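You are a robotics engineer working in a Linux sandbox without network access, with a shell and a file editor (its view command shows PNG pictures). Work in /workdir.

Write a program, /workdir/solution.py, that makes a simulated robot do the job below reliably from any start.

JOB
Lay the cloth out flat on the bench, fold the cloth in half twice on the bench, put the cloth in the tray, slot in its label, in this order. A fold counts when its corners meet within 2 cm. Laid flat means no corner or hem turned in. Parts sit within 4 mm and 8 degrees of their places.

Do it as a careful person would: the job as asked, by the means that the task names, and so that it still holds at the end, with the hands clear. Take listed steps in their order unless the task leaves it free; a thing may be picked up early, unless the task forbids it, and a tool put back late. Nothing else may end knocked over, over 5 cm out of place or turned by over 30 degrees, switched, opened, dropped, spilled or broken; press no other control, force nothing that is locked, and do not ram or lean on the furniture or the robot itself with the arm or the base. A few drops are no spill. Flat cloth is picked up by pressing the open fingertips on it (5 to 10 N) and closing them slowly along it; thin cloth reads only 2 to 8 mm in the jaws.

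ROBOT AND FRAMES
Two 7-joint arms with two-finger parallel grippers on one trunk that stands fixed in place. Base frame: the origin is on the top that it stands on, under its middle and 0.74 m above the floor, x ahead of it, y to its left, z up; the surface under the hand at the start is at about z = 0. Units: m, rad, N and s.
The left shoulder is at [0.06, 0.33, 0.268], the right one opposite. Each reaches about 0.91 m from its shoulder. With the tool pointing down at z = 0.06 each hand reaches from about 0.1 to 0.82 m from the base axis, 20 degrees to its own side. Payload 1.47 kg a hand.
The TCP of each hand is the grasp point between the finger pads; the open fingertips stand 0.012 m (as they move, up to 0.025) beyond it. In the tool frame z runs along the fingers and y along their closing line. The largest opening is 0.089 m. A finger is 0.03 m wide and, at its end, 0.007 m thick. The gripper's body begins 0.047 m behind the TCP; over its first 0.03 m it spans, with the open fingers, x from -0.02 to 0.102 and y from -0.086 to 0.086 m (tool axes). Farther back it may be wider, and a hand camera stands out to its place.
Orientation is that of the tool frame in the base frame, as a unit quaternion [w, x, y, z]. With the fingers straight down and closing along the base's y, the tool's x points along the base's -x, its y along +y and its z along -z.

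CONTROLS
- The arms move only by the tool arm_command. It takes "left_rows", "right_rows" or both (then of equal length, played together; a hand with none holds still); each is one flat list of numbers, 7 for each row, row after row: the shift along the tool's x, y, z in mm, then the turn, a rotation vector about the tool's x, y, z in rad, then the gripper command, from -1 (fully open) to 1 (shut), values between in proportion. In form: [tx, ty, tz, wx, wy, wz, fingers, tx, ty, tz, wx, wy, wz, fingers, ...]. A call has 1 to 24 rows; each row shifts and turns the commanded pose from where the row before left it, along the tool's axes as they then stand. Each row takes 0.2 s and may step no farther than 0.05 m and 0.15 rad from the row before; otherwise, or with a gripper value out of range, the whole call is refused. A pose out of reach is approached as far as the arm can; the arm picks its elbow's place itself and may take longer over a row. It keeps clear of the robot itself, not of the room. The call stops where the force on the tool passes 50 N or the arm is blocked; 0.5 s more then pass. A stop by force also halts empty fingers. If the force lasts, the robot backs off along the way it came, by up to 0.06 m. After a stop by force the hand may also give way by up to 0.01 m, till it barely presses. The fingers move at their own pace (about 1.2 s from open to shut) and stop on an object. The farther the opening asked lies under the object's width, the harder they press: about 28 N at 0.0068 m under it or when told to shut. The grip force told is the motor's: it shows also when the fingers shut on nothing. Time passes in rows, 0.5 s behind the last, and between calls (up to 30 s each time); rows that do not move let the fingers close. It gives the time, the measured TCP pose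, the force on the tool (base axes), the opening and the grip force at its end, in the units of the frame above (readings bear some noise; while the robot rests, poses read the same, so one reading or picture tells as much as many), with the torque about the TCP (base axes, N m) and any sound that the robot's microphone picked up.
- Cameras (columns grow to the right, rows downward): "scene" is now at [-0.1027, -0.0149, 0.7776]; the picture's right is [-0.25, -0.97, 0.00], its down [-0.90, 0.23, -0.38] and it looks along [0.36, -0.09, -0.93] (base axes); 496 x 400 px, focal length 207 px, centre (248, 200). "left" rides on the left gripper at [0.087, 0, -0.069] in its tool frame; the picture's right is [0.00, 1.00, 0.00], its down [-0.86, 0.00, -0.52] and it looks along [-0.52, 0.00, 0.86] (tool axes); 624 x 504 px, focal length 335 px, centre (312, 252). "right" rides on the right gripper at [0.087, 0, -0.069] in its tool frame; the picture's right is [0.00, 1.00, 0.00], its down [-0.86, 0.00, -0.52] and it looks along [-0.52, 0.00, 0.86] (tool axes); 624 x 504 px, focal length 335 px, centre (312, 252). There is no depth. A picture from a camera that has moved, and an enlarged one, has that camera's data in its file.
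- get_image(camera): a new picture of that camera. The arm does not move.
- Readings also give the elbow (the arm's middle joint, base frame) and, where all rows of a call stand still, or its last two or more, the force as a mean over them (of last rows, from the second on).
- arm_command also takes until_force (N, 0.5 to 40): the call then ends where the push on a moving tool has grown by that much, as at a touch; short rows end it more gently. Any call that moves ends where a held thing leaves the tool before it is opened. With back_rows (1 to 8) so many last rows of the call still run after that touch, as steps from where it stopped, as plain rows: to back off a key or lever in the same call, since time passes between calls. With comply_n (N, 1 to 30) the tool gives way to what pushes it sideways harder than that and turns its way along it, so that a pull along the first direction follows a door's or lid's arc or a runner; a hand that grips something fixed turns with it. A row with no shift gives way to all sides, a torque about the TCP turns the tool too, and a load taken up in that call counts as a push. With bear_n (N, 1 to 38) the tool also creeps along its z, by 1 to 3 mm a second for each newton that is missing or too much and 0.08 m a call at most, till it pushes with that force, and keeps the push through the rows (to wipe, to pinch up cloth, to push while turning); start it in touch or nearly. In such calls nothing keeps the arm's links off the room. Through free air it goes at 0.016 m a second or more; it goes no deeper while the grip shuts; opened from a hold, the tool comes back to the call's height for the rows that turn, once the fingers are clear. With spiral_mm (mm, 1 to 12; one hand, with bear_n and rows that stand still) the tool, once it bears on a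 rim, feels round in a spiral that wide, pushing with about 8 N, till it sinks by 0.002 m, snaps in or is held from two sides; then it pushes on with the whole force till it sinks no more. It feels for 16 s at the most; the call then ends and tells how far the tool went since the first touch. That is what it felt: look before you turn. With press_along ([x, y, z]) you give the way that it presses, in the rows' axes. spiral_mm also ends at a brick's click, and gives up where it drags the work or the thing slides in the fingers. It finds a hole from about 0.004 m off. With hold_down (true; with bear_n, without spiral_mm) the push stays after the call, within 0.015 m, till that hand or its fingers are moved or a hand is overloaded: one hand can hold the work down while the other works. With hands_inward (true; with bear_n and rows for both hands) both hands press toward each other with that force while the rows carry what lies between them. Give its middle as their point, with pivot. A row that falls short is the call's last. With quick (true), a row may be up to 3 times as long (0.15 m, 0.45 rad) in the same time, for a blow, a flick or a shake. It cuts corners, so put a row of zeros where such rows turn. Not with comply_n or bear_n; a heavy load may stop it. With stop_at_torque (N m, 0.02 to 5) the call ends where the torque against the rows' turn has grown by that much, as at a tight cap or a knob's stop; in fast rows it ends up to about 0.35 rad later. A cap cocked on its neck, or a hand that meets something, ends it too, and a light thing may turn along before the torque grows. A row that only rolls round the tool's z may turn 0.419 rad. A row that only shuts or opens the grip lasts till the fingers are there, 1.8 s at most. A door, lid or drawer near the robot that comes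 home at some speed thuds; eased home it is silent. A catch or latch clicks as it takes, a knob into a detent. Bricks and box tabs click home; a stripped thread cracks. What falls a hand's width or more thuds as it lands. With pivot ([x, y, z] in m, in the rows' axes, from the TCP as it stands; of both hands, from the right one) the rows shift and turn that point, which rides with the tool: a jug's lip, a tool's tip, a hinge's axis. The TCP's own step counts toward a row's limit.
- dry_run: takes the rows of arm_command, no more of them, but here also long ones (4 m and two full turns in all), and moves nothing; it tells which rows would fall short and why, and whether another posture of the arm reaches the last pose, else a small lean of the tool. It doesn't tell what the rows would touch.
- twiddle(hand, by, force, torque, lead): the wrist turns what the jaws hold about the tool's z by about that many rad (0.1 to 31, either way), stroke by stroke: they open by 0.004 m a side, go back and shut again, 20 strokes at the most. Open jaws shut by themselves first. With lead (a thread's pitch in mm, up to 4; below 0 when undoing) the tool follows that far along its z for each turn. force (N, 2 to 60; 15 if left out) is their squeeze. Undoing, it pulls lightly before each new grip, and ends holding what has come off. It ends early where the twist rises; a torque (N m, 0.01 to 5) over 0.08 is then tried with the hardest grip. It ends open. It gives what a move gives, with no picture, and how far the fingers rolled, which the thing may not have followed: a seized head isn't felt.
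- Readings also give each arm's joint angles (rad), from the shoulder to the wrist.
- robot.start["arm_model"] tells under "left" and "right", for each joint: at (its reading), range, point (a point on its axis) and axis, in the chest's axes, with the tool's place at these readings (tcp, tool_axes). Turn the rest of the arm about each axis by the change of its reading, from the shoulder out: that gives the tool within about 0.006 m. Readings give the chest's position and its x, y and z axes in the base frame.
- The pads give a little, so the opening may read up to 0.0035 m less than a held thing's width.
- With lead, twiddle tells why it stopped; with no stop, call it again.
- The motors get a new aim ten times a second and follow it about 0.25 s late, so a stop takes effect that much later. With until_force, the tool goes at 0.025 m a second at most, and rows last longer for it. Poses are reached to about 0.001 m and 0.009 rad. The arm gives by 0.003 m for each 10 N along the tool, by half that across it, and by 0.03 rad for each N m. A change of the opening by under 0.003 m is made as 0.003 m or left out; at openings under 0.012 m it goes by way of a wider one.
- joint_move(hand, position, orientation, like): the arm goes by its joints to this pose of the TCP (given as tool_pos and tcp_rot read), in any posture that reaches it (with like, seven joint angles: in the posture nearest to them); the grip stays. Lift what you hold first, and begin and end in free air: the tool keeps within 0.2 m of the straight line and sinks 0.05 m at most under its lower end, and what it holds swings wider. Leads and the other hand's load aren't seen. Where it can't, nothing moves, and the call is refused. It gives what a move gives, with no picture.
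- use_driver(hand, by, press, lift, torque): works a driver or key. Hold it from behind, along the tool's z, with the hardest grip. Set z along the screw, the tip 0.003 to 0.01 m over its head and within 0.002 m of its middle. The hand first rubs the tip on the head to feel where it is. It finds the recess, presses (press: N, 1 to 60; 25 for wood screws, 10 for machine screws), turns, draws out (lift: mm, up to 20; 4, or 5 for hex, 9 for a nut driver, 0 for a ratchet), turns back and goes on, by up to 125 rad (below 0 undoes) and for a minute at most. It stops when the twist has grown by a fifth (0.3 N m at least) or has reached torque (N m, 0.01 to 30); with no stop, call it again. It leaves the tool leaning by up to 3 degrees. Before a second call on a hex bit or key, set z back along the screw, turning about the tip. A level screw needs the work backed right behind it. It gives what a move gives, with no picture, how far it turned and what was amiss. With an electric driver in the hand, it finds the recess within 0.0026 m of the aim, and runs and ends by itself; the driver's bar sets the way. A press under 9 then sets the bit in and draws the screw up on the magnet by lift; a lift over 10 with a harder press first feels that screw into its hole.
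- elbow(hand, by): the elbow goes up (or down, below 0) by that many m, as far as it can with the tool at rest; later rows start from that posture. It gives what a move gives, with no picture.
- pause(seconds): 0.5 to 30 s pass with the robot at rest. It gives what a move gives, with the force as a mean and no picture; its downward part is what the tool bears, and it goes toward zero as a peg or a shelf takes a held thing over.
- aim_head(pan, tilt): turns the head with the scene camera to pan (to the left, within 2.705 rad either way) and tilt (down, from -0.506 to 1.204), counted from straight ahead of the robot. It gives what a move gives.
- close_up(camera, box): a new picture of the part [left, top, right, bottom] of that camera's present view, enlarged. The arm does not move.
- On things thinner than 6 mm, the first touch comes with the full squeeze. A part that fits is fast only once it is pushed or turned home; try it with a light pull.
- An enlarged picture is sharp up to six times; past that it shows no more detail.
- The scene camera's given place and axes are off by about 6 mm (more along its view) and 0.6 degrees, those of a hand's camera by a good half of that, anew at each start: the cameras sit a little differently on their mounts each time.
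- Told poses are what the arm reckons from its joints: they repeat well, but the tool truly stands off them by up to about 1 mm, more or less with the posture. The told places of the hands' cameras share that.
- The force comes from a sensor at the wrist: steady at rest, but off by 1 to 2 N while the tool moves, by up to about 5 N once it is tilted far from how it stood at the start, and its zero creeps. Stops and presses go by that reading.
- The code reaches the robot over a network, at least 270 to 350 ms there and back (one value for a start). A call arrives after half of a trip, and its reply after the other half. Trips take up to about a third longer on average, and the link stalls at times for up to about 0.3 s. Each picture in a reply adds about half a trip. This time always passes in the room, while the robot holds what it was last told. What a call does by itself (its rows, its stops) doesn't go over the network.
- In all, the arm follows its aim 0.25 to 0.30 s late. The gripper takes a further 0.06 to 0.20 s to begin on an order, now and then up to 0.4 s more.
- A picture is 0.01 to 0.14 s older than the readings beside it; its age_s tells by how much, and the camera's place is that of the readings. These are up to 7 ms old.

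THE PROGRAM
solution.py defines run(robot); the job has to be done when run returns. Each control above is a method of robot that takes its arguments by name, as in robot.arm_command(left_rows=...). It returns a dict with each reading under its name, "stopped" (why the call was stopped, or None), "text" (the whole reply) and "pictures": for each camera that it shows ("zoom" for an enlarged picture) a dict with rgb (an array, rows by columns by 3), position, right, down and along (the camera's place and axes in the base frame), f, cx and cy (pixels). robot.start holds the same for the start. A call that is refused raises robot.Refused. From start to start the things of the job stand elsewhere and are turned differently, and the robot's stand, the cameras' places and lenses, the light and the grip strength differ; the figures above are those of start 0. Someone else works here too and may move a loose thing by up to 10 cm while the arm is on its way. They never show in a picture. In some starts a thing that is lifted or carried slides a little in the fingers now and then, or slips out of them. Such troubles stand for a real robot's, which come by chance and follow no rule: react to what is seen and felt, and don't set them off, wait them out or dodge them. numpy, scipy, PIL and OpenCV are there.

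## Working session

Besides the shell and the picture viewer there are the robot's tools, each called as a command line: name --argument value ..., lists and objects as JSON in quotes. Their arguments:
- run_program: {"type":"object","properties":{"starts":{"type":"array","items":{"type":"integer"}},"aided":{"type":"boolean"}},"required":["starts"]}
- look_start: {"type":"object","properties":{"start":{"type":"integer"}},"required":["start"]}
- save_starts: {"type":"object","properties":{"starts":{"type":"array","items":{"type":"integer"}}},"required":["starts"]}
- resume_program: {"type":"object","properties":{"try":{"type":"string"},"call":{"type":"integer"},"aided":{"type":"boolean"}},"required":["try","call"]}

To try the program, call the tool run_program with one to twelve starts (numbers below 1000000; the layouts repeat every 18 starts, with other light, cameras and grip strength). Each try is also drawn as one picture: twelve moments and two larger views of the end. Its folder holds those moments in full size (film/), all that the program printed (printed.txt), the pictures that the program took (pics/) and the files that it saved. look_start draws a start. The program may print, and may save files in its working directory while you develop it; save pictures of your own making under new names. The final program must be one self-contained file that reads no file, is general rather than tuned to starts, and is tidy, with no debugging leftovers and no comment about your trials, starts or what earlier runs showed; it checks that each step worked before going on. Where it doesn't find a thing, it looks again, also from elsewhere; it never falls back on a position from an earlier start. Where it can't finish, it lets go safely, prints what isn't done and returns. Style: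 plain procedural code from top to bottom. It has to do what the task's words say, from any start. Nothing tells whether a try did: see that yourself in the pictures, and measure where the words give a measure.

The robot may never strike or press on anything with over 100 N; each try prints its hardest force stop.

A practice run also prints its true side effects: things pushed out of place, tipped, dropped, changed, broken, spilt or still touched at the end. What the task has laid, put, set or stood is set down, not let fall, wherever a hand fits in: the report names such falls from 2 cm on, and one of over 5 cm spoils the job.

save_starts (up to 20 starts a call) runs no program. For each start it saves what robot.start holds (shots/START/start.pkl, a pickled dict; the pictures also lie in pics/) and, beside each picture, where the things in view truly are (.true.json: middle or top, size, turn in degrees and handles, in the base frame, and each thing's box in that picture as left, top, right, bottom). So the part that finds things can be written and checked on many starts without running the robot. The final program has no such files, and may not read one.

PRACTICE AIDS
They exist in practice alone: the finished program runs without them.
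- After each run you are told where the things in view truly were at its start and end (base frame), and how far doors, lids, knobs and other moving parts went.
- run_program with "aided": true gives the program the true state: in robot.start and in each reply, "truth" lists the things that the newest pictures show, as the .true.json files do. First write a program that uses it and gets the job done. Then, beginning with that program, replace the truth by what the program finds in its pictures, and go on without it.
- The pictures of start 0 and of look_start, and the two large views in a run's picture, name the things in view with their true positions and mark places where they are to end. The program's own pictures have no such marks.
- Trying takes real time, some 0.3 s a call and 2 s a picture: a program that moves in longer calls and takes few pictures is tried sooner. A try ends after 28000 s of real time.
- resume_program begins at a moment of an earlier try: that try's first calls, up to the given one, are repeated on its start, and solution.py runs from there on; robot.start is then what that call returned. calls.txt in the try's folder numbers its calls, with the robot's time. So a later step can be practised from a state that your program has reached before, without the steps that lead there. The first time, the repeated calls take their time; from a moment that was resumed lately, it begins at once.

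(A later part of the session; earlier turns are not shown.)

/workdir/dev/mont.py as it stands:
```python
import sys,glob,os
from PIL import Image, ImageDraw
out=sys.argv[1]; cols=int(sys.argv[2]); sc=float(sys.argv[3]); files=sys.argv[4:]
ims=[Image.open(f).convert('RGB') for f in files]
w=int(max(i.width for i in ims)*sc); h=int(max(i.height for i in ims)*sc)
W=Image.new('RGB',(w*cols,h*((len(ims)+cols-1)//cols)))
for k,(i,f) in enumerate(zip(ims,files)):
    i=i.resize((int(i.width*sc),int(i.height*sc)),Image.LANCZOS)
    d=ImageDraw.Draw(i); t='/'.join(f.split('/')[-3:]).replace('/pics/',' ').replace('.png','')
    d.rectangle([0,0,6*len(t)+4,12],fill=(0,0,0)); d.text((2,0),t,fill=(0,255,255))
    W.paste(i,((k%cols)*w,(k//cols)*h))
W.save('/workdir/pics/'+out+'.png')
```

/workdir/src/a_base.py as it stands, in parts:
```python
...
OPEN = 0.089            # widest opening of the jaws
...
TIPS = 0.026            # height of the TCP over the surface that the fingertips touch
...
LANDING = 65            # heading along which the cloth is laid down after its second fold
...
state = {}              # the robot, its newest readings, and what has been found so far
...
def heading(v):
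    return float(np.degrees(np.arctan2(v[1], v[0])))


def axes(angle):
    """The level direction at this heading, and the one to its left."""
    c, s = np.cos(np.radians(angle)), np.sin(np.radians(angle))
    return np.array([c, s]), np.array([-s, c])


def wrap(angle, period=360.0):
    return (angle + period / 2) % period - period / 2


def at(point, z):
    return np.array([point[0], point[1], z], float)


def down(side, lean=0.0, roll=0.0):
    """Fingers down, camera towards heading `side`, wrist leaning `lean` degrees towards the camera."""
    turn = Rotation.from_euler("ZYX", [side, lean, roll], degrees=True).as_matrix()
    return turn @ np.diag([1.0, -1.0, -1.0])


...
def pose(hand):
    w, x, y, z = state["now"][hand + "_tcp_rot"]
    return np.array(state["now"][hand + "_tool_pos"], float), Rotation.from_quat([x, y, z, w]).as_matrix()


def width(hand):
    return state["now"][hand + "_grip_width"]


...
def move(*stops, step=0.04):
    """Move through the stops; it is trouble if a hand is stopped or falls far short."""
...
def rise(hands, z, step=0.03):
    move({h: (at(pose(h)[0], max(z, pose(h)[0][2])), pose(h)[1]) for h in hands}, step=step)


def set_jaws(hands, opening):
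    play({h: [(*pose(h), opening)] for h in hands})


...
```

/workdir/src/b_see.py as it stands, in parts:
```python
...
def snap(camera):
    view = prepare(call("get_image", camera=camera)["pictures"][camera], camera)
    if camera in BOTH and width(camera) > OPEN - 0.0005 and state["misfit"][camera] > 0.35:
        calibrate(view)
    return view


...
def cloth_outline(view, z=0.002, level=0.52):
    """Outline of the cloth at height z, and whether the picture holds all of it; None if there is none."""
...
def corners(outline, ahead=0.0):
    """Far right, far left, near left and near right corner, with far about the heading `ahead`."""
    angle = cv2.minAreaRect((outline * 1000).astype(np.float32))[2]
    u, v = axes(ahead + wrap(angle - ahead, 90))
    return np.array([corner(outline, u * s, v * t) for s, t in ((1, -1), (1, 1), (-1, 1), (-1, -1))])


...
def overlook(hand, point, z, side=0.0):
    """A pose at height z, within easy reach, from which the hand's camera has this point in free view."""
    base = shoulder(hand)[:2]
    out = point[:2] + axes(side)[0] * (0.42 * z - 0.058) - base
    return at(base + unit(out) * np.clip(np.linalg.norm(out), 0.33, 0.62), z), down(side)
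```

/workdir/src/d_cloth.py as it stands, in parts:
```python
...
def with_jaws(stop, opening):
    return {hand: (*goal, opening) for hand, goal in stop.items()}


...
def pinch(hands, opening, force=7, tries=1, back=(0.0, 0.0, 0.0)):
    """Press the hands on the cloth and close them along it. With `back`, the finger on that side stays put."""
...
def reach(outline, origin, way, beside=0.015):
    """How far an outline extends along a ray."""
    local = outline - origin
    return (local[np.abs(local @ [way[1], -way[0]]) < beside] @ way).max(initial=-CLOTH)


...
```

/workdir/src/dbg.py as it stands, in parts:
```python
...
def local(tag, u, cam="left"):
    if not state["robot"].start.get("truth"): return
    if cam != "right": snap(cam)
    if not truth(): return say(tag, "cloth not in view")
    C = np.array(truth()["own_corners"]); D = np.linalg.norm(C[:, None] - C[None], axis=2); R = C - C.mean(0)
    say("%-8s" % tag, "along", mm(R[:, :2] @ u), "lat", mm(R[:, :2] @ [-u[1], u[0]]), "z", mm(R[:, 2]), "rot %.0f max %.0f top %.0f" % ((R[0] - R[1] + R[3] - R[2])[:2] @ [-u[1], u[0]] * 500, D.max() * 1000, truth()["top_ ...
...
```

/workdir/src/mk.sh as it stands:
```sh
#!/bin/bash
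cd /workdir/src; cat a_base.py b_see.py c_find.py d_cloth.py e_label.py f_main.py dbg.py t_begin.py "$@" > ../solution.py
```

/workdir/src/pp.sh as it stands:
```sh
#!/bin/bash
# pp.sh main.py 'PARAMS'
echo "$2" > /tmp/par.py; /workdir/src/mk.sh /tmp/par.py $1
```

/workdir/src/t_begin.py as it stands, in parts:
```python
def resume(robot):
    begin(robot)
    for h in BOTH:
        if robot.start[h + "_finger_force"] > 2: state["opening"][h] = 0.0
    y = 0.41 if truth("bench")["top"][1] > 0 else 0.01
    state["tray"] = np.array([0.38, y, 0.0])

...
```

```bash
cd /workdir/runs; for d in $(ls -d 1[0-6]* | sort); do if grep -q "scoop" $d/printed.txt 2>/dev/null; then echo "== $d $(grep -m1 '^PAR' $d/solution.py | cut -c1-150)"; grep -E "^(packet|scoop|end|in tray)" $d/printed.txt | sed -E 's/ z \[[^]]*\]//; s/ rot -?[0-9]+//' | cut -c1-100; fi; done | tail -130; nproc
```

```text
scoop 4  along [3, 3, -5, -1] lat [3, -10, 4, 3] max 16 top 22
end      along [6, 1, -5, -2] lat [8, -13, 1, 4] max 21 top 38
== 126_start41 PAR=dict()
packet   along [0, 4, -3, -1] lat [3, -2, 4, -5] max 10 top 22
scoop 10 along [0, 4, -3, -1] lat [3, -2, 4, -5] max 10 top 27
end      along [-2, 12, -8, -3] lat [3, 1, 1, -5] max 20 top 37
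== 127_start45 PAR=dict()
packet   along [-2, 4, -3, 0] lat [5, -6, 1, 0] max 13 top 28
scoop 3  along [-2, 5, -3, 0] lat [5, -6, 1, 0] max 14 top 37
end      along [-6, 8, -4, 2] lat [8, -4, -2, -3] max 20 top 46
== 128_start40 PAR=dict()
packet   along [3, 5, -6, -2] lat [3, -9, 4, 3] max 16 top 23
scoop 2  along [3, 6, -7, -2] lat [4, -9, 3, 2] max 18 top 24
end      along [-3, 13, -6, -4] lat [3, -6, 2, 2] max 20 top 37
== 129_start41 PAR=dict(PICS=1, PATH=[[(-0.17,0.115,-25)],[(-0.03,0.12,-45)],[(0.036,0.08,-25),(0.061,0.05,0)]])
packet   along [0, 4, -3, -1] lat [3, -2, 4, -5] max 10 top 22
scoop 8  along [0, 3, -3, 0] lat [2, -2, 5, -4] max 9 top 27
end      along [-4, 10, -5, -2] lat [3, -1, 2, -5] max 14 top 35
== 130_start45 PAR=dict(PICS=1, PATH=[[(-0.17,0.115,-25)],[(-0.03,0.12,-45)],[(0.036,0.08,-25),(0.061,0.05,0)]])
packet   along [-2, 4, -3, 0] lat [5, -6, 1, 0] max 13 top 28
scoop 3  along [-2, 5, -3, -1] lat [5, -6, 1, 0] max 13 top 33
end      along [-5, 8, -3, 0] lat [8, -5, -2, -2] max 19 top 48
== 131_start41 PAR=dict(PATH=[[(-0.185,0.075,-30),(-0.15,0.105,-55)],[(-0.03,0.11,-65)],[(0.036,0.08,-35),(0.061,0.05,0)]])
packet   along [0, 4, -3, -1] lat [3, -2, 4, -5] max 10 top 22
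scoop 8  along [0, 4, -2, -1] lat [2, -3, 4, -4] max 9 top 29
== 132_start45 PAR=dict(PATH=[[(-0.185,0.075,-30),(-0.15,0.105,-55)],[(-0.03,0.11,-65)],[(0.036,0.08,-35),(0.061,0.05,0)]])
packet   along [-2, 4, -3, 0] lat [5, -6, 1, 0] max 13 top 28
scoop 3  along [-2, 4, -3, 0] lat [5, -6, 1, -1] max 13 top 37
== 133_start40 PAR=dict(PATH=[[(-0.185,0.075,-30),(-0.15,0.105,-55)],[(-0.03,0.11,-65)],[(0.036,0.08,-35),(0.061,0.05,0)]])
packet   along [3, 4, -6, -2] lat [3, -9, 4, 3] max 16 top 23
scoop 6  along [2, 7, -7, -2] lat [3, -9, 3, 3] max 18 top 24
== 134_start41 PAR=dict(PATH=[[(-0.185,0.075,-30),(-0.15,0.105,-55)],[(-0.03,0.11,-65)],[(0.036,0.08,-35),(0.061,0.05,0)]])
packet   along [0, 4, -3, -1] lat [3, -2, 4, -5] max 10 top 22
scoop 4  along [-1, 7, -4, -2] lat [3, -2, 4, -5] max 13 top 27
end      along [-4, 11, -5, -3] lat [4, 1, 1, -5] max 16 top 35
== 137_start41 PAR=dict(LX=0.41, LAND=[[(-0.17,0.175,30),(-0.15,0.135,30),(-0.065,0.09,30),(-0.025,0.06,30),(0,0.04,30)]], PATH=[[(-0.088,0.18,0)],[(-0.07,0.145,0),(
scoop 6 4 along [6, -1, -7, 1] lat [6, -6, 3, -3] max 14 top 23
end      along [1, 7, -6, -2] lat [2, -1, 2, -3] max 13 top 36
== 138_start45 PAR=dict(LX=0.405, LAND=[[(-0.17,0.175,40),(-0.15,0.135,40),(-0.065,0.09,40),(-0.025,0.06,35),(0,0.04,30)]], PATH=[[(-0.078,0.18,0),(-0.06,0.145,0),(0
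scoop 4 4 along [3, 0, -3, 1] lat [6, -6, 1, -1] max 13 top 21
end      along [3, 8, -9, -1] lat [4, 1, -2, -4] max 17 top 43
== 139_start44 PAR=dict(LX=0.405, LAND=[[(-0.17,0.175,40),(-0.15,0.135,40),(-0.065,0.09,40),(-0.025,0.06,35),(0,0.04,30)]], PATH=[[(-0.078,0.18,0),(-0.06,0.145,0),(0
scoop 10 8 along [7, -3, -7, 3] lat [10, -11, -4, 5] max 23 top 25
end      along [18, -10, -10, 4] lat [56, 42, -62, -37] max 121 top 44
== 140_start42 PAR=dict(LX=0.405, LAND=[[(-0.17,0.175,40),(-0.15,0.135,40),(-0.065,0.09,40),(-0.025,0.06,35),(0,0.04,30)]], PATH=[[(-0.078,0.18,0),(-0.06,0.145,0),(0
scoop 3 4 along [5, -1, -4, 1] lat [5, -11, 3, 4] max 17 top 26
end      along [7, -5, -6, 4] lat [11, -17, -2, 7] max 31 top 38
== 141_start40 PAR=dict(LX=0.405, LAND=[[(-0.17,0.175,40),(-0.15,0.135,40),(-0.065,0.09,40),(-0.025,0.06,35),(0,0.04,30)]], PATH=[[(-0.078,0.18,0),(-0.06,0.145,0),(0
scoop 3 3 along [5, 3, -6, -2] lat [4, -9, 4, 2] max 16 top 21
end      along [0, 9, -2, -8] lat [1, -6, 7, -1] max 18 top 40
== 143_start41 PAR=dict(RE=(0.045,40,0.01,0.018), PATH=[[(-0.17,0.085,30)],[(-0.03,0.09,30)],[(0.025,0.075,25),(0.055,0.055,20)]])
packet   along [0, 4, -3, -1] lat [3, -2, 4, -5] max 10 top 22
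scoop 7  along [0, 4, -3, -1] lat [3, -3, 4, -4] max 10 top 30
end      along [-10, 15, -2, -3] lat [2, 1, 4, -6] max 25 top 37
== 144_start45 PAR=dict(RE=(0.045,40,0.01,0.018), PATH=[[(-0.17,0.085,30)],[(-0.03,0.09,30)],[(0.025,0.075,25),(0.055,0.055,20)]])
packet   along [-2, 4, -3, 0] lat [5, -6, 1, 0] max 13 top 28
scoop 3  along [-2, 5, -3, 0] lat [5, -6, 1, 0] max 14 top 37
end      along [-9, 11, -3, 0] lat [10, -4, -3, -2] max 25 top 47
== 145_start41 PAR=dict(RE=(0.042,40,0.01,0.018), PATH=[[(-0.23,0.12,30),(-0.2,0.185,20)],[(-0.07,0.185,20)],[(-0.055,0.14,20),(0.005,0.095,20)],[(0.035,0.07,20),(0.
packet   along [0, 4, -3, -1] lat [3, -2, 4, -5] max 10 top 22
scoop 10 along [0, 4, -3, -1] lat [2, -2, 5, -4] max 10 top 27
end      along [3, 4, -5, -3] lat [6, 0, 1, -6] max 13 top 42
== 146_start45 PAR=dict(RE=(0.042,40,0.01,0.018), PATH=[[(-0.23,0.12,30),(-0.2,0.185,20)],[(-0.07,0.185,20)],[(-0.055,0.14,20),(0.005,0.095,20)],[(0.035,0.07,20),(0.
packet   along [-2, 4, -3, 0] lat [5, -6, 1, 0] max 13 top 28
scoop 4  along [-2, 5, -3, 0] lat [5, -6, 1, 0] max 13 top 32
end      along [0, 7, -7, -1] lat [17, -7, -7, -4] max 25 top 47
== 147_start44 PAR=dict()
scoop 9  along [5, -1, -5, 1] lat [0, 0, 7, -8] max 16 top 29
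in tray  along [1, 4, -4, -2] lat [4, -4, 4, -4] max 11 top 37
== 148_start42 PAR=dict(SL=-0.0005, SR=0.0025)
scoop 7  along [5, 0, -7, 1] lat [5, -11, 3, 2] max 17 top 32
in tray  along [4, 2, -10, 2] lat [5, -8, 1, 2] max 15 top 41
== 149_start45 PAR=dict(SL=-0.0005, SR=0.0025)
scoop 3  along [3, 2, -6, 1] lat [1, -1, 7, -7] max 15 top 21
in tray  along [2, 7, -6, -2] lat [5, -2, 3, -6] max 14 top 35
== 150_start40 PAR=dict(SL=-0.0005, SR=0.0025)
scoop 4  along [4, 4, -6, -1] lat [2, -7, 4, 1] max 16 top 23
in tray  along [-2, 12, -6, -5] lat [1, -3, 3, 0] max 19 top 37
== 151_start41 PAR=dict(SL=-0.0005, SR=0.0025)
scoop 7  along [4, -1, -4, 1] lat [6, -6, 2, -1] max 13 top 24
in tray  along [-4, 14, -6, -4] lat [5, -1, -2, -2] max 20 top 39
== 152_start41 PAR=dict(PATH=((-0.17, 0.125, -20), (-0.03, 0.135, -30), (-0.01, 0.10, -25), (0.018, 0.07, -10), (0.04, 0.05, 0)))
scoop 6  along [4, -1, -4, 1] lat [5, -7, 2, 0] max 13 top 27
in tray  along [-4, 13, -7, -4] lat [5, 1, -3, -2] max 20 top 39
== 153_start40 PAR=dict(PATH=((-0.17, 0.125, -20), (-0.03, 0.135, -30), (-0.01, 0.10, -25), (0.018, 0.07, -10), (0.04, 0.05, 0)))
scoop 9  along [4, 2, -6, -1] lat [2, -7, 4, 1] max 15 top 25
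in tray  along [0, 17, -10, -8] lat [4, -4, 0, -1] max 27 top 37
== 154_start45 PAR=dict(PATH=((-0.17, 0.125, -20), (-0.03, 0.135, -30), (-0.01, 0.10, -25), (0.018, 0.07, -10), (0.04, 0.05, 0)))
scoop 9  along [3, 1, -5, 2] lat [1, -1, 7, -6] max 15 top 26
in tray  along [2, 8, -8, -3] lat [4, -1, 4, -7] max 17 top 35
== 155_start40 PAR=dict(TRACE=1, PATH=((-0.2,0.11,-15),(-0.17, 0.125, -20), (-0.09, 0.13, -25), (-0.03, 0.135, -30), (-0.015, 0.11, -25), (0.033, 0.075, -10), (0.055
scoop 5  along [5, 2, -6, -1] lat [2, -7, 4, 1] max 14 top 23
in tray  along [-2, 11, -5, -5] lat [1, -1, 2, -1] max 18 top 37
== 156_start41 PAR=dict(W0=0.03, DEPTH=0.016, T0=3.5, PATH=((-0.17, 0.135, -10), (-0.03, 0.145, -15), (-0.015, 0.12, -15), (0.04, 0.08, -5), (0.067, 0.05, 0)))
scoop 3  along [2, 3, -5, -1] lat [5, -5, 1, -1] max 10 top 28
in tray  along [-2, 8, -4, -1] lat [5, -4, 0, -2] max 14 top 38
== 157_start40 PAR=dict(W0=0.03, DEPTH=0.016, T0=3.5, PATH=((-0.17, 0.135, -10), (-0.03, 0.145, -15), (-0.015, 0.12, -15), (0.04, 0.08, -5), (0.067, 0.05, 0)))
scoop 8  along [3, 9, -8, -3] lat [3, -9, 4, 1] max 22 top 27
in tray  along [1, 8, -6, -4] lat [6, -9, 2, 2] max 18 top 36
== 158_start45 PAR=dict(W0=0.03, DEPTH=0.016, T0=3.5, PATH=((-0.17, 0.135, -10), (-0.03, 0.145, -15), (-0.015, 0.12, -15), (0.04, 0.08, -5), (0.067, 0.05, 0)))
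scoop 7  along [3, 1, -6, 2] lat [1, -1, 7, -6] max 15 top 24
in tray  along [-1, 3, -2, -1] lat [4, -4, 5, -5] max 9 top 37
== 159_start42 PAR=dict(W0=0.03, DEPTH=0.016, T0=3.5, PATH=((-0.17, 0.135, -10), (-0.03, 0.145, -15), (-0.015, 0.12, -15), (0.04, 0.08, -5), (0.067, 0.05, 0)))
scoop 8  along [6, -1, -6, 2] lat [6, -11, 3, 2] max 18 top 38
in tray  along [3, 4, -7, -1] lat [6, -9, 2, 2] max 15 top 42
== 160_start44 PAR=dict(W0=0.03, DEPTH=0.016, T0=3.5, PATH=((-0.17, 0.135, -10), (-0.03, 0.145, -15), (-0.015, 0.12, -15), (0.04, 0.08, -5), (0.067, 0.05, 0)))
scoop 4  along [5, -1, -6, 2] lat [0, 0, 7, -7] max 16 top 28
in tray  along [2, -2, 0, 0] lat [5, -6, 4, -4] max 12 top 38
== 161_start41 PAR=dict(W0=0.03, DEPTH=0.018, BACK=1.4, T0=3.5, PATH=((-0.17, 0.14, -20), (-0.03, 0.155, -25), (-0.015, 0.12, -20), (0.04, 0.08, -5), (0.067, 0.05, 0
scoop 4  along [4, -1, -4, 2] lat [5, -6, 2, 0] max 12 top 25
in tray  along [-2, 6, -3, -2] lat [4, -1, 1, -3] max 10 top 38
== 162_start40 PAR=dict(W0=0.03, DEPTH=0.018, BACK=1.4, T0=3.5, PATH=((-0.17, 0.14, -20), (-0.03, 0.155, -25), (-0.015, 0.12, -20), (0.04, 0.08, -5), (0.067, 0.05, 0
scoop 2  along [3, 6, -7, -2] lat [1, -7, 4, 1] max 18 top 26
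in tray  along [1, 21, -12, -11] lat [6, 1, -2, -4] max 34 top 38
== 164_start43 
packet   along [9, -2, -11, 5] lat [6, -3, -1, -2] max 21 top 23
scoop 2.0 along [8, 1, -12, 3] lat [5, -3, 0, -2] max 21 top 24
in tray  along [7, 8, -16, 2] lat [3, 3, -2, -4] max 25 top 39
== 164_start46 
packet   along [3, -3, -3, 3] lat [3, -9, 2, 4] max 15 top 27
scoop 2.1 along [2, -1, -4, 3] lat [3, -8, 2, 3] max 12 top 31
in tray  along [1, 3, -6, 3] lat [0, -3, 2, 0] max 11 top 39
== 164_start47 
packet   along [5, 0, -7, 2] lat [4, -8, 1, 3] max 13 top 26
scoop 3.2 along [6, -1, -6, 2] lat [3, -8, 2, 3] max 14 top 41
in tray  along [6, -5, -3, 3] lat [2, -7, 2, 2] max 13 top 43
== 164_start49 
packet   along [1, 6, -4, -4] lat [0, -2, 8, -6] max 14 top 21
scoop 3.7 along [0, 7, -3, -5] lat [-1, -1, 9, -7] max 16 top 22
in tray  along [1, 9, -8, -2] lat [1, 0, 6, -7] max 18 top 34
2
```

```bash
cd /workdir/src; for f in t_c.py t_c2.py t_c3.py t_c4.py t_c5.py t_c6.py; do echo "## $f"; sed -n 4,22p $f | cut -c1-190; done; ls -la --time-style=+%H:%M t_c*.py t_t.py t_u.py t_w.py t_s.py t_p.py | awk '{print $6,$7}' | tr '\n' ' '
```

```text
## t_c.py
    W0, F, DEPTH, tilt, SIDEWAYS = T("W0", 0.04), T("F", 12), T("DEPTH", 0.028), T("T0", 6), T("SV", 0.0)
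    def trailing(point, z, way, tilt):
        return {"left": (at(point, z), down(way - 90, 0, -tilt))}
    def fold_of(outline):
        quad = corners(outline, LANDING)
        ahead = heading(quad[1] - quad[0]) - 90
        u, v = axes(ahead)
        origin = (quad[0] + quad[1]) / 2 - 0.05 * u + SIDEWAYS * v
        return origin + (reach(outline, origin, u) + W0 / 2 - DEPTH + TIPS * np.sin(np.radians(tilt))) * u, ahead, u
    spot, ahead, u = fold_of(cloth_outline(snap("right"), 0.006)[0])
    move({"right": overlook("right", work_place() - [0.0, 0.22], 0.28)})
    move(with_jaws(trailing(spot - 0.04 * u, 0.15, ahead, 0), OPEN))
    spot, ahead, u = fold_of(cloth_outline(snap("left"), 0.006)[0])
    local("packet", u)
    move(with_jaws(trailing(spot, 0.07, ahead, tilt), W0), trailing(spot, 0.05, ahead, tilt), step=0.02)
    free = twist("left")
    touch("left", 0.0)
    un = []
    for k in range(T("TRIES", 4)):
## t_c2.py
    W0, F, DEPTH, tilt, SIDEWAYS = T("W0", 0.04), T("F", 12), T("DEPTH", 0.028), T("T0", 3), T("SV", 0.0)
    def trailing(point, z, way, tilt):
        return {"left": (at(point, z), down(way - 90, 0, -tilt))}
    def fold_of(outline):
        quad = corners(outline, LANDING)
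        ahead = heading(quad[1] - quad[0]) - 90
        u, v = axes(ahead)
        origin = (quad[0] + quad[1]) / 2 - 0.05 * u + SIDEWAYS * v
        return origin + (reach(outline, origin, u) + W0 / 2 - DEPTH + TIPS * np.sin(np.radians(tilt))) * u, ahead, u
    spot, ahead, u = fold_of(cloth_outline(snap("right"), 0.006)[0])
    move({"right": overlook("right", work_place() - [0.0, 0.22], 0.28)})
    move(with_jaws(trailing(spot - 0.04 * u, 0.15, ahead, 0), OPEN))
    spot, ahead, u = fold_of(cloth_outline(snap("left"), 0.006)[0])
    local("packet", u)
    move(with_jaws(trailing(spot, 0.07, ahead, tilt), W0), trailing(spot, 0.05, ahead, tilt), step=0.02)
    free = twist("left")
    touch("left", 0.0)
    un = []
    for k in range(T("TRIES", 4)):
## t_c3.py
    H = "right"; move({"left": (np.array([0.45, 0.12, 0.5]), pose("left")[1])})
    W0, F, DEPTH, tilt = T("W0", 0.045), T("F", 10), T("DEPTH", 0.036), T("T0", 4)
    def trailing(point, z, way, tilt):
        return {H: (at(point, z), down(way - 90, 0, -tilt))}
    outline = cloth_outline(snap("right"), 0.008)[0]
    quad = corners(outline, LANDING); u = unit(quad[1] - quad[2])
    ahead = heading(quad[0] - quad[2]); d = axes(ahead)[0]
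    origin = quad.mean(0)
    spot = origin + (reach(outline, origin, d) + W0 / 2 - DEPTH + TIPS * np.sin(np.radians(tilt))) * d
    local("packet", u, H)
    move(with_jaws(trailing(spot, 0.08, ahead, tilt), W0), trailing(spot, 0.055, ahead, tilt), step=0.03)
    free = twist(H)
    touch(H, 0.0)
    un = []
    for k in range(T("TRIES", 3)):
        play({H: [(pose(H)[0], down(ahead - 90, 0, -tilt), W0)] * 3}, bear_n=F)
        un.append(round(float((twist(H) - free) / (F * (W0 + 0.007) / 2)), 2))
        if abs(un[-1] - 0.3) < 0.45 or k == T("TRIES", 3) - 1: break
        tilt -= 1.2 * np.sign(un[-1] - 0.3)
## t_c4.py
    W0, F, DEPTH, tilt, SIDEWAYS = T("W0", 0.04), T("F", 12), T("DEPTH", 0.028), T("T0", 3), T("SV", 0.0)
    def trailing(point, z, way, tilt):
        return {"left": (at(point, z), down(way - 90, 0, -tilt))}
    def fold_of(outline):
        quad = corners(outline, LANDING)
        ahead = heading(quad[1] - quad[0]) - 90
        u, v = axes(ahead)
        origin = (quad[0] + quad[1]) / 2 - 0.05 * u + SIDEWAYS * v
        return origin + (reach(outline, origin, u) + W0 / 2 - DEPTH + TIPS * np.sin(np.radians(tilt))) * u, ahead, u
    spot, ahead, u = fold_of(cloth_outline(snap("right"), 0.006)[0])
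    move({"right": overlook("right", work_place() - [0.0, 0.22], 0.28)})
    move(with_jaws(trailing(spot - 0.04 * u, 0.15, ahead, 0), OPEN))
    spot, ahead, u = fold_of(cloth_outline(snap("left"), 0.006)[0])
    local("packet", u)
    move(with_jaws(trailing(spot, 0.07, ahead, tilt), W0), trailing(spot, 0.05, ahead, tilt), step=0.02)
    free = twist("left")
    touch("left", 0.0)
    un = []
    for k in range(T("TRIES", 4)):
## t_c5.py
    H = T("H", "right")
    W0, F, DEPTH, tilt, SIDEWAYS = T("W0", 0.04), T("F", 12), T("DEPTH", 0.028), T("T0", 2), T("SV", 0.0)
    def trailing(point, z, way, tilt):
        return {H: (at(point, z), down(way - 90, 0, -tilt))}
    def fold_of(outline):
        quad = corners(outline, LANDING)
        ahead = heading(quad[1] - quad[0]) - 90
        u, v = axes(ahead)
        origin = (quad[0] + quad[1]) / 2 - 0.05 * u + SIDEWAYS * v
        return origin + (reach(outline, origin, u) + W0 / 2 - DEPTH + TIPS * np.sin(np.radians(tilt))) * u, ahead, u
    spot, ahead, u = fold_of(cloth_outline(snap("right"), 0.006)[0])
    if H == "left": move({"right": overlook("right", work_place() - [0.0, 0.25], 0.30)})
    else: move({"left": (np.array([0.50, 0.14, 0.45]), pose("left")[1])})
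    move(with_jaws(trailing(spot - 0.04 * u, 0.15, ahead, 0), OPEN))
    spot, ahead, u = fold_of(cloth_outline(snap(H), 0.006)[0])
    local("packet", u, H)
    move(with_jaws(trailing(spot, 0.07, ahead, tilt), W0), trailing(spot, 0.05, ahead, tilt), step=0.02)
    free = twist(H)
    touch(H, 0.0)
## t_c6.py
    LH, LL = T("LH", 0), T("LL", (6, 11))
    half = np.linalg.norm((pose("left")[0] - pose("right")[0])[:2]) / 2
    middle = (pose("left")[0] + pose("right")[0])[:2] / 2; ahead = heading(pose("left")[0] - pose("right")[0]) - 90
    u = axes(LH)[0]; end = np.array([T("LX", 0.45), min(state["tray"][1] - 0.25, 0.0)])
    local("hang", u)
    for group in T("LAND", None):
        move(*[pair(end + (f + TIPS * np.sin(np.radians(t))) * u, z, LH, half, 90, LL, t) for f, z, t in group], step=T("STEP", 0.012))
    f, z, t = group[-1]
    play({h: [(*pose(h), T("LO", 0.016))] * 3 for h in BOTH})
    move(*[pair(end + (0.025 + TIPS * np.sin(np.radians(t))) * u, z, LH, half, 90, LL, t) for z in (0.063, 0.10)], step=0.015)
    local("fold 2", u)
    if T("ONLY", 0): return
    W0, F, DEPTH, tilt, leans = T("W0", 0.04), T("F", 12), T("DEPTH", 0.028), T("T0", 2), T("LEANS", (6, 8))
    move(with_jaws(pair(end - 0.03 * u, 0.125, LH, 0.055, 90, 12), OPEN))
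    left, right = cloth_outline(snap("left"), 0.005)[0], cloth_outline(snap("right"), 0.007)[0]
    quad = corners(left, LH)
    ahead = heading(quad[1] - quad[2]); u, v = axes(ahead)
    origin = (quad[0] + quad[1]) / 2 - 0.04 * u
    ends = reach(left, origin, v) - T("INL", 0.02), T("INR", 0.02) - reach(right, origin, -v)
15:40 t_c.py 15:46 t_c2.py 15:54 t_c3.py 16:21 t_c4.py 16:39 t_c5.py 16:45 t_c6.py 17:59 t_c7.py 12:07 t_p.py 12:49 t_s.py 10:15 t_t.py 14:51 t_u.py 12:38 t_w.py 
```

```bash
cd /workdir/runs; for d in $(ls -d 08[4-9]* 09* 10* 11[0-9]* 12[0-5]* | sort); do echo "== $d $(grep -m1 '^PAR' $d/solution.py | cut -c1-110) | $(grep -E "max [0-9]+" $d/printed.txt | sed -E 's/^([a-zA-Z0-9 ]{1,10}).*max ([0-9]+).*/\1:\2/; s/ +:/:/; s/ +(mea|alo|al|a|m|me):/:/' | tr '\n' ' ' | cut -c1-170)"; done
```

```text
== 084_start22 PAR=dict(S=-0.006, ZOOM=1) | 
== 085_start22 PAR=dict(S=0.0) | 
== 086_start22 PAR=dict() | hang:15 rolled:16 laid:19 
== 087_start22 PAR=dict() | rolled:13 laid:22 fold 2:22 above:22 pressed:22 dragged:21 free:22 
== 088_start22 PAR=dict() | 
== 089_start22  | 
== 090_start22 PAR=dict() | rolled:15 landed:8 laid:10 fold 2:10 
== 091_start22 PAR=dict() | packet:10 
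== 092_start22 PAR=dict() | packet:10 pressed:10 pinched:13 lifted:13 rim:16 in:20 end:19 
== 093_start22 PAR=dict() | pinched:12 lifted:15 end:18 
== 094_start22 PAR=dict(W0=0.026, DEPTH=0.018, TILT=12, F=12) | pinched:11 lifted:10 end:10 
== 095_start22 PAR=dict(W0=0.06, DEPTH=0.05, TILT=6, F=16) | pinched:10 lifted:17 end:17 
== 096_start22  | hang:24 fold 2:24 scoop 3:23 in tray:29 
== 096_start3  | hang:38 fold 2:47 scoop 2:49 in tray:50 
== 097_start22 PAR=dict(S=0.0,ZOOM=1) | 
== 098_start22 PAR=dict(S=-0.003,ZOOM=1) | 
== 099_start22 PAR=dict(S=0.003,ZOOM=1) | 
== 100_start22 PAR=dict() | hang:28 fold 2:27 
== 101_start3 PAR=dict() | hang:28 fold 2:12 
== 102_start22 PAR=dict(M=1,W=0.022) | hang:30 
== 103_start22 PAR=dict(M=2,W=0.022) | hang:19 
== 104_start3 PAR=dict(M=2,W=0.022) | hang:40 
== 105_start22 PAR=dict(M=2,W=0.022) | hang:38 
== 106_start22 PAR=dict(M=2,W=0.022) | hang:30 
== 107_start22 PAR=dict(M=2,W=0.022) | hang:18 
== 108_start22 PAR=dict() | hang:39 
== 109_start22 PAR=dict() | hang:23 
== 110_start22 PAR=dict(AIMS=[(0,0),(0,4),(0,-4)]) |   hang:17 
== 111_start22 PAR=dict(AIMS=[(0,0),(0,4),(0,-4),(-3,-3),(0,0)]) |   hang:88 
== 112_start3 PAR=dict(AIMS=[(0,0),(0,4),(0,-4),(-3,-3),(0,0)]) |   hang:79 
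== 113_start22 PAR=dict(AIMS=[(0,0),(0,4),(0,-4),(3,3),(-3,-3),(0,0)]) |   hang:23 
== 114_start3 PAR=dict(AIMS=[(0,0),(0,4),(0,-4),(3,3),(-3,-3),(0,0)]) |   hang:22 
== 115_start40  | hang:16 fold 2:16 scoop 2:18 in tray:40 
== 115_start41  | hang:13 fold 2:10 scoop 4:10 in tray:15 
== 115_start42  | hang:12 fold 2:16 scoop 5:15 in tray:23 
== 115_start43  | 
== 115_start44  | hang:28 fold 2:20 scoop 6:20 in tray:22 
== 115_start45  | hang:19 fold 2:13 scoop 3:12 in tray:20 
== 116_start41 PAR=dict() | packet:10 pinch 5:20 lifted:156 in 4:181 end:171 
== 117_start41 PAR=dict() | packet:10 scoop 4:10 lifted:13 rim:19 in 4:24 end:24 
== 118_start41 PAR=dict(T1=-12,T2=-5) | packet:10 scoop 5:9 lifted:14 rim:16 in 3:18 end:17 
== 119_start41 PAR=dict() | packet:10 scoop 8:10 hang:31 over:23 half:26 in 2:22 end:22 
== 120_start41 PAR=dict() | packet:10 scoop 3:10 lifted:9 
== 121_start41 PAR=dict() | packet:10 scoop 2:11 lifted:9 rim:10 in 2:12 end:12 
== 122_start41 PAR=dict(W0=0.056,DEPTH=0.047,T0=3) | packet:10 scoop 3:10 lifted:9 rim:11 in 3:15 end:15 
== 123_start45 PAR=dict(W0=0.056,DEPTH=0.047,T0=3) | packet:13 scoop 4:14 lifted:18 rim:25 in 4:29 end:28 
== 124_start45 PAR=dict() | packet:13 scoop 8:13 lifted:18 rim:31 in 8:37 end:36 
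== 125_start40 PAR=dict() | packet:16 scoop 4:16 lifted:15 rim:20 in 3:21 end:21 
```

```bash
cd /workdir/src; for s in 43 46 47 49; do echo $s $(grep -nE "joint_move|get_image" ../runs/164_start$s/calls.txt | awk -F'[: ]' '$2>58 && $2<95 {printf "%s%s ", $2, substr($5,1,1)}'); done; for s in 100 102 104; do echo $s $(grep -nE "joint_move|get_image" ../runs/168_start$s/calls.txt | awk -F'[: ]' '$2>58 && $2<80 {printf "%s%s ", $2, substr($5,1,1)}'); done
cat > t_e1.py <<'E'

def run(robot):
    resume(robot)
    H = T("H", "right")
    W0, F, DEPTH, T0, SV = T("W0", 0.04), T("F", 12), T("DEPTH", 0.028), T("T0", 2), T("SV", 0.0)
    def lead(tips, z, way, tilt):
        return {H: (at(tips + TIPS * np.sin(np.radians(tilt)) * axes(way)[0], z), down(way + 90, 0, tilt))}
    def end_of(outline):
        quad = corners(outline, LANDING + 180)
        ahead = heading(quad[1] - quad[0]) - 90
        u, v = axes(ahead)
        origin = quad[:2].mean(0) - 0.05 * u + SV * v
        return origin + (reach(outline, origin, u) + W0 / 2 - DEPTH) * u, ahead, u
    spot, ahead, u = end_of(cloth_outline(snap(H), 0.004)[0])
    move({"left": (np.array([0.50, 0.14, 0.45]), pose("left")[1])})
    move(with_jaws(lead(spot - 0.04 * u, 0.15, ahead, 0), OPEN))
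    spot, ahead, u = end_of(cloth_outline(snap(H), 0.004)[0])
    local("packet", -u, H)
    move(*[with_jaws(lead(spot, z, ahead, T0), W0) for z in (0.07, 0.05)], step=0.02)
    pinch([H], W0, F, 3, at(-u, 0))
    snap(H); local("scoop %.1f" % (1000 * width(H)), -u, H)
    tips = pose(H)[0][:2]
    move(lead(tips - 0.01 * u, 0.06, ahead, 0), lead(tips - 0.07 * u, 0.14, ahead, 0), lead(tips - 0.11 * u, 0.21, ahead, 0), step=0.012)
    snap(H); local("hang %.1f" % (1000 * width(H)), -u, H)
    facing = 270 + wrap(state["tray"][2], 90); u, v = axes(facing); tray = state["tray"][:2] + SV * v
    move(lead(tray - 0.065 * u, 0.21, facing, 0), step=0.02)
    move(*[lead(tray + f * u, z, facing, t) for f, z, t in T("PATH", ((-0.065, 0.16, 0), (-0.03, 0.135, 0), (0.02, 0.095, 0), (0.052, 0.048, 0)))], step=0.012)
    snap(H); local("laid", -u, H)
    set_jaws([H], T("WO", 0.03))
    rise([H], 0.12, 0.012)
    move(with_jaws({H: overlook(H, tray, 0.22)}, OPEN))
    snap(H); local("in tray", -u, H)
E
./pp.sh t_e1.py 'PAR=dict()'
```

```text
43 63j 64j 66g 69j 70g 72g 79g 85g 86g 88g 92g 94g
46 62j 63j 65g 68j 69g 71g 78g 84g 85g 87g 91g 93g
47 59g 64j 65j 67g 70j 71g 73g 79g 85g 86g 88g 92g 94g
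49 64g 65g 82g 83g 92g
100 63j 64j 66g 69j 70g 72g
102 65j 66j 68g 71j 72g 74g
104 64j 65j 67g 70j 71g 73g
```

resume_program --try "168_start101" --call 65 --aided true

```text
start 101: the program ran to its end; ended at 199 s after 20 calls; force stops 0; side effects: none; picture: runs/169_start101/film.png
truly, at the start (base frame, m): cloth middle [0.179, -0.651, 0.006], its own corners [[0.299, -0.772, 0.003], [0.332, -0.567, 0.005], [0.042, -0.549, 0.001], [0.033, -0.686, 0.001]], 60% lying open; bench top [0.225, -0.22, 0.0], turned 90.0 degrees; tray top [0.38, 0.01, 0.014], turned 90.0 degrees; label card middle [0.55, -0.03, 0.035], turned 90.0 degrees; tray middle [0.38, 0.01, 0.037], turned 90.0 degrees; fabric project board middle [0.42, 0.01, 0.012], turned 90.0 degrees
truly, at the end (base frame, m): cloth middle [0.373, -0.002, 0.02], its own corners [[0.304, -0.093, 0.015], [0.308, -0.055, 0.019], [0.318, -0.066, 0.02], [0.308, -0.089, 0.018]], 28% lying open; bench top [0.225, -0.22, 0.0], turned 90.0 degrees; tray top [0.38, 0.01, 0.014], turned 90.0 degrees; label card middle [0.55, -0.03, 0.035], turned 90.0 degrees; tray middle [0.38, 0.01, 0.037], turned 90.0 degrees; fabric project board middle [0.42, 0.01, 0.012], turned 90.0 degrees
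packet   along [9, -1, -14, 6] lat [8, -5, -6, 3] z [-1, 1, 1, -1] rot 11 max 28 top 25
scoop 2.4 along [5, 0, -8, 2] lat [19, -8, -24, 13] z [-14, 11, 15, -13] rot 33 max 54 top 30
hang 2.1 along [-54, 56, 54, -56] lat [12, -4, -16, 8] z [-98, 95, 100, -98] rot 20 max 228 top 199
laid     along [-21, 20, 18, -17] lat [6, 1, -9, 2] z [-12, 8, 15, -10] rot 8 max 50 top 42
in tray  along [-17, 21, 10, -13] lat [6, 2, -9, 1] z [-3, 1, 2, 0] rot 7 max 38 top 39
```

resume_program --try "164_start46" --call 65 --aided true

```text
start 46: the program ran to its end; ended at 193 s after 19 calls; force stops 0; side effects: none; picture: runs/170_start46/film.png
truly, at the start (base frame, m): cloth middle [0.184, -0.716, 0.006], its own corners [[0.318, -0.822, 0.003], [0.325, -0.614, 0.005], [0.035, -0.633, 0.001], [0.044, -0.772, 0.001]], 60% lying open; bench top [0.225, -0.22, 0.0], turned 90.0 degrees; tray top [0.38, 0.01, 0.014], turned 90.0 degrees; label card middle [0.55, -0.03, 0.035], turned 90.0 degrees; tray middle [0.38, 0.01, 0.037], turned 90.0 degrees; fabric project board middle [0.42, 0.01, 0.012], turned 90.0 degrees
truly, at the end (base frame, m): cloth middle [0.38, 0.012, 0.026], its own corners [[0.34, -0.06, 0.015], [0.317, -0.058, 0.016], [0.308, -0.06, 0.015], [0.328, -0.041, 0.015]], 24% lying open; bench top [0.225, -0.22, 0.0], turned 90.0 degrees; tray top [0.38, 0.01, 0.014], turned 90.0 degrees; label card middle [0.55, -0.03, 0.035], turned 90.0 degrees; tray middle [0.38, 0.01, 0.037], turned 90.0 degrees; fabric project board middle [0.42, 0.01, 0.012], turned 90.0 degrees
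packet   along [3, -2, -3, 3] lat [3, -9, 2, 4] z [-1, 2, 1, -1] rot 7 max 15 top 27
scoop 5.9 along [1, 1, -2, 0] lat [11, -12, -3, 4] z [-10, 8, 12, -10] rot 15 max 29 top 26
hang 4.6 along [-47, 24, 14, 10] lat [-4, 0, 2, 2] z [-125, 48, 46, 30] rot -2 max 187 top 197
laid     along [-1, -9, -8, 19] lat [-12, 1, 13, -1] z [-2, 5, -2, -2] rot -14 max 30 top 60
in tray  along [-5, -3, -5, 14] lat [-17, 6, 15, -5] z [0, 1, 0, 0] rot -22 max 32 top 51
```

```bash
cd /workdir; ls -la --time-style=full-iso runs/169_start101 runs/170_start46 | awk '{print $7,$9}'; python3 dev/mont.py m 5 0.5 $(ls runs/169_start101/pics/*right.png | tail -5) $(ls runs/170_start46/pics/*right.png | tail -5); cat runs/169_start101/log.txt | cut -c1-150
```

```text
 
 
21:46:47.086648191 .
21:47:05.450648862 ..
00:00:00.000000000 calls.txt
21:46:47.058648190 film
00:00:00.000000000 film.png
21:46:38.282525270 log.txt
21:46:38.136218479 pics
21:46:38.282525270 printed.txt
21:41:20.576430267 solution.py
 
 
 
21:52:09.530659976 .
21:47:05.450648862 ..
00:00:00.000000000 calls.txt
21:52:09.518659976 film
00:00:00.000000000 film.png
21:51:59.958659626 log.txt
21:51:59.953037357 pics
21:51:59.958659626 printed.txt
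21:47:05.459071990 solution.py
[159] calibrate right [-1.   2.2  3.9 -3.9 -2.2  6. ] 0.40
[164] calibrate right [-1.1  2.2  3.9 -3.6 -1.4  5.9] 0.43
[164] packet   along [9, -1, -14, 6] lat [8, -5, -6, 3] z [-1, 1, 1, -1] rot 11 max 28 top 25
[172] uneven [0.62]
[173] uneven [0.47]
[175] uneven [-0.06]
[177] scoop 2.4 along [5, 0, -8, 2] lat [19, -8, -24, 13] z [-14, 11, 15, -13] rot 33 max 54 top 30
[182] hang 2.1 along [-54, 56, 54, -56] lat [12, -4, -16, 8] z [-98, 95, 100, -98] rot 20 max 228 top 199
[192] laid     along [-21, 20, 18, -17] lat [6, 1, -9, 2] z [-12, 8, 15, -10] rot 8 max 50 top 42
[198] calibrate right [-1.1  2.3  4.2 -2.4 -1.5  5.4] 0.33
[198] in tray  along [-17, 21, 10, -13] lat [6, 2, -9, 1] z [-3, 1, 2, 0] rot 7 max 38 top 39
```

View /workdir/pics/m.png

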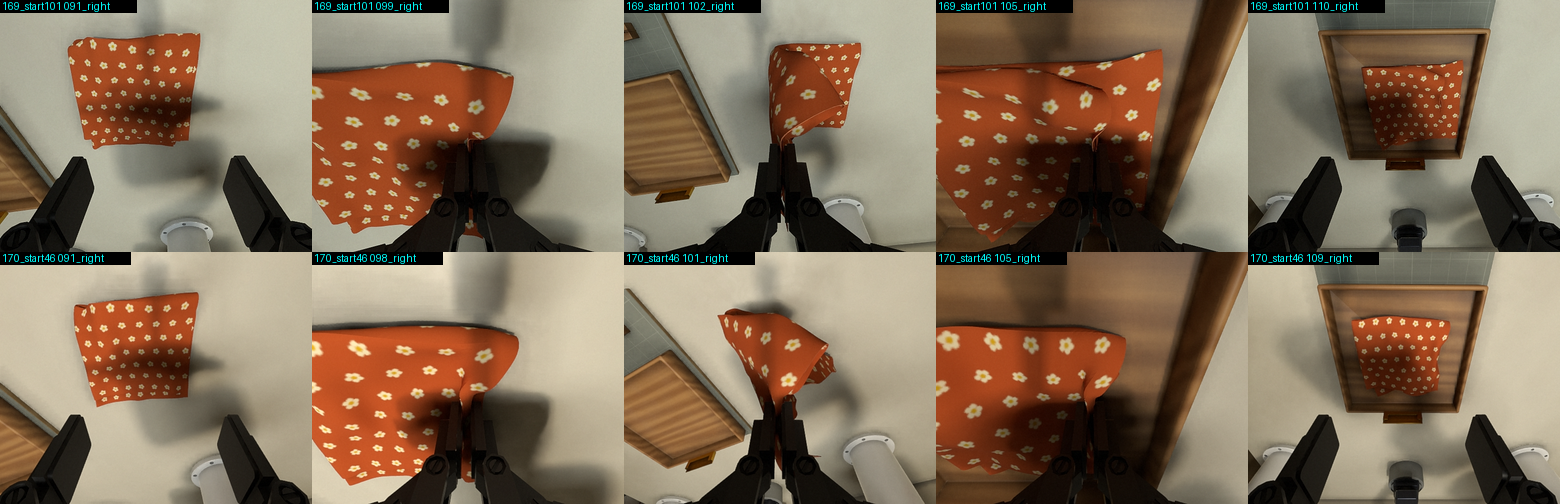

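```bash
cd /workdir/runs; for d in $(grep -l "P = dict(BACK" */solution.py | xargs -n1 dirname); do echo "== $d"; cat $d/printed.txt | cut -c1-170; ls $d/pics | grep png | tr '\n' ' '; done; for d in 078* 079* 080* 081* 082* 083* 089*; do echo "== $d $(grep -m1 '^PAR' $d/solution.py | cut -c1-110)"; cat $d/printed.txt | cut -c1-150 | head -8; done
```

```text
== 078_start22
start      top-bottom (ahead, left): right [7, -7] left [-3, -1] len [293, 287] top 13
seen [3, 4] crease [4, -142]
pinched    top-bottom (ahead, left): right [8, 0] left [-2, -2] len [267, 269] top 15
w [3, 4]
hang       mean [472, -229, 108] rel [[-36, 66, 157], [-38, 63, -90], [8, -32, -107], [66, -95, 41]] pairs 223 107 max 285 top 288
w [2, 2]
over       mean [464, -261, 3] rel [[-31, 25, 3], [-34, 86, 2], [21, -4, -2], [43, -109, -2]] pairs 153 106 max 210 top 44
fold 2     mean [468, -260, 3] rel [[-30, 28, 1], [-27, 90, 1], [22, -4, -2], [34, -113, -2]] pairs 155 106 max 212 top 40
067_right.png 069_right.png 073_left.png 074_right.png 082_left.png 083_right.png 085_left.png 088_left.png 090_left.png 092_left.png 095_left.png 096_right.png 102_left.png 103_right.png == 079_start22
start      top-bottom (ahead, left): right [7, -7] left [-3, -1] len [293, 287] top 13
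seen [3, 4] crease [4, -142]
pinched    top-bottom (ahead, left): right [9, -5] left [-3, -1] len [247, 243] top 24
w [10, 3]
hang       mean [440, -182, 137] rel [[-4, 29, 122], [-15, -15, -105], [12, -27, -125], [6, 14, 109]] pairs 22 36 max 254 top 298
w [10, 3]
over       mean [415, -208, 1] rel [[-5, 0, 1], [-10, 22, 0], [42, 25, 0], [-27, -48, 0]] pairs 53 52 max 100 top 39
fold 2     mean [410, -209, 2] rel [[10, 9, 0], [-13, 19, 2], [41, 32, 0], [-39, -60, 0]] pairs 85 56 max 122 top 33
068_right.png 069_right.png 073_left.png 074_right.png 083_left.png 084_right.png 086_left.png 089_left.png 091_left.png 093_left.png 095_left.png 096_right.png 103_left.png 104_right.png == 078_start22 PAR=dict()
start      top-bottom (ahead, left): right [7, -7] left [-3, -1] len [293, 287] top 13
seen [3, 4] crease [4, -142]
pinched    top-bottom (ahead, left): right [8, 0] left [-2, -2] len [267, 269] top 15
w [3, 4]
hang       mean [472, -229, 108] rel [[-36, 66, 157], [-38, 63, -90], [8, -32, -107], [66, -95, 41]] pairs 223 107 max 285 top 288
w [2, 2]
over       mean [464, -261, 3] rel [[-31, 25, 3], [-34, 86, 2], [21, -4, -2], [43, -109, -2]] pairs 153 106 max 210 top 44
fold 2     mean [468, -260, 3] rel [[-30, 28, 1], [-27, 90, 1], [22, -4, -2], [34, -113, -2]] pairs 155 106 max 212 top 40
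== 079_start22 PAR=dict(W0=0.054, BACK=0.038, INL=0.024, F=12)
start      top-bottom (ahead, left): right [7, -7] left [-3, -1] len [293, 287] top 13
seen [3, 4] crease [4, -142]
pinched    top-bottom (ahead, left): right [9, -5] left [-3, -1] len [247, 243] top 24
w [10, 3]
hang       mean [440, -182, 137] rel [[-4, 29, 122], [-15, -15, -105], [12, -27, -125], [6, 14, 109]] pairs 22 36 max 254 top 298
w [10, 3]
over       mean [415, -208, 1] rel [[-5, 0, 1], [-10, 22, 0], [42, 25, 0], [-27, -48, 0]] pairs 53 52 max 100 top 39
fold 2     mean [410, -209, 2] rel [[10, 9, 0], [-13, 19, 2], [41, 32, 0], [-39, -60, 0]] pairs 85 56 max 122 top 33
== 080_start22 PAR=dict(S=0.0, ZOOM=1)
S 0 tcp [2, 4] bot -4 moved [-26, 27, 24, -22] w [4, 3] | lat [3, -7, 5, -1] z [3, 2, -5, 1]
== 081_start22 PAR=dict(S=0.003, ZOOM=1)
S 3 tcp [6, 6] bot -4 moved [-23, 29, 27, -20] w [3, 3] | lat [10, -9, -1, 0] z [2, 0, -5, 3]
== 082_start22 PAR=dict(S=0.006, ZOOM=1)
S 6 tcp [10, 9] bot -4 moved [-20, 24, 22, -17] w [10, 8] | lat [10, -9, -4, 3] z [6, -3, -10, 6]
== 083_start22 PAR=dict(S=-0.003, ZOOM=1)
S -3 tcp [1, -1] bot -4 moved [-26, 28, 27, -20] w [3, 3] | lat [12, -15, -2, 6] z [3, 1, -5, 2]
== 089_start22 
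-85 (0.46, -0.43) -70 (4, 11) right hand would fall short: row 3, 4, 5, 6, 7 (row 3: the arm would meet the robot's body; short by 0.004 m and 0.052 r
-85 (0.46, -0.43) -70 (12, 20) right hand would fall short: row 3, 4, 5, 6, 7 (row 3: joint 4, 7 at its end (1 is at the shoulder); short by 0.009 m a
-60 (0.5, -0.4) -70 (8, 14) right hand would fall short: row 4, 5, 6, 7 (row 4: the arm would meet the robot's body; short by 0.014 m and 0.14 rad; an
60 (0.33, -0.42) 70 (8, 14) every row is in reach
80 (0.4, -0.42) 70 (8, 14) every row is in reach
-20 (0.57, -0.3) -60 (8, 14) every row is in reach
```

```bash
cd /workdir/runs; for r in 040_start22 056_start22 077_start22 115_start40 164_start43; do echo "== $r"; grep -n -A14 "^def first_fold" $r/solution.py | grep -E "short|middle =" | cut -c1-170; done; for d in 056* 077* 115*; do echo $d $(grep -h "top-bottom" $d/printed.txt $d/log.txt | head -1 | sed 's/.*left): //'); done; for d in 115*; do echo $d; grep -E "^(hang|fold 2)" $d/printed.txt; done
```

```text
== 040_start22
450-    middle = (pose("left")[0] + pose("right")[0])[:2] / 2
== 056_start22
471-    middle = (pose("left")[0] + pose("right")[0])[:2] / 2
== 077_start22
474-    middle = (pose("left")[0] + pose("right")[0])[:2] / 2
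== 115_start40
480-    middle = (pose("left")[0] + pose("right")[0])[:2] / 2
== 164_start43
599-    for short in (0.07, 0.03, 0.0):
602-        middle = middle - (short + 0.005) * u - 0.004 * v
603-        move(pair(middle, TIPS + max(0.01, 0.004 + 0.7 * short), ahead, half), step=0.012)
056_start1 right [11, 12] left [-5, -23] len [250, 284] top 22
056_start11 right [5, 18] left [-4, -20] len [246, 284] top 22
056_start21 right [4, 17] left [-2, -21] len [245, 284] top 22
056_start22 right [7, 20] left [-3, -20] len [244, 284] top 22
056_start3 right [5, 21] left [5, -21] len [243, 285] top 22
056_start7 right [6, 19] left [-5, -23] len [241, 283] top 22
077_start1 right [8, -7] left [-4, -2] len [293, 289] top 13
077_start11 right [10, 25] left [-3, -5] len [255, 286] top 19
077_start21 right [7, -7] left [-1, -4] len [292, 290] top 13
077_start22 right [13, -3] left [-4, -2] len [286, 286] top 13
077_start3 right [6, -4] left [-3, -3] len [291, 290] top 13
077_start7 right [7, -9] left [-3, -5] len [292, 288] top 13
115_start40 right [2, 3] left [-9, -13] len [282, 298] top 14
115_start41 right [6, -9] left [-6, -2] len [295, 288] top 14
115_start42 right [4, -4] left [-9, -5] len [292, 293] top 14
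115_start43
115_start44 right [5, -7] left [-6, -2] len [293, 288] top 14
115_start45 right [9, -3] left [-6, -4] len [290, 291] top 14
115_start40
hang     along [6, -4, -6, 4] lat [1, -9, 5, 3] z [3, 4, -4, -1] max 16 top 179
fold 2   along [3, 4, -5, -1] lat [2, -9, 4, 3] z [-1, 2, 1, -1] max 16 top 23
115_start41
hang     along [7, -4, -3, -1] lat [2, -4, 4, -3] z [2, 1, -5, 1] max 13 top 178
fold 2   along [0, 4, -3, -1] lat [3, -2, 4, -5] z [-1, 2, 1, -1] max 10 top 22
115_start42
hang     along [4, -3, -3, 1] lat [-1, -6, 3, 5] z [2, 1, -4, 2] max 12 top 178
fold 2   along [3, 0, -3, 0] lat [3, -11, 2, 5] z [-2, 1, 1, -2] max 16 top 26
115_start43
115_start44
hang     along [8, -10, -3, 4] lat [9, -13, -2, 6] z [3, 0, -5, 1] max 28 top 178
fold 2   along [3, 0, -4, 1] lat [9, -11, -2, 4] z [-1, 2, 1, -1] max 20 top 31
115_start45
hang     along [7, -4, -4, 1] lat [6, -10, 2, 1] z [3, 2, -4, 1] max 19 top 179
fold 2   along [-3, 5, -3, 0] lat [5, -5, 0, 0] z [-2, 2, 0, 0] max 13 top 28
```

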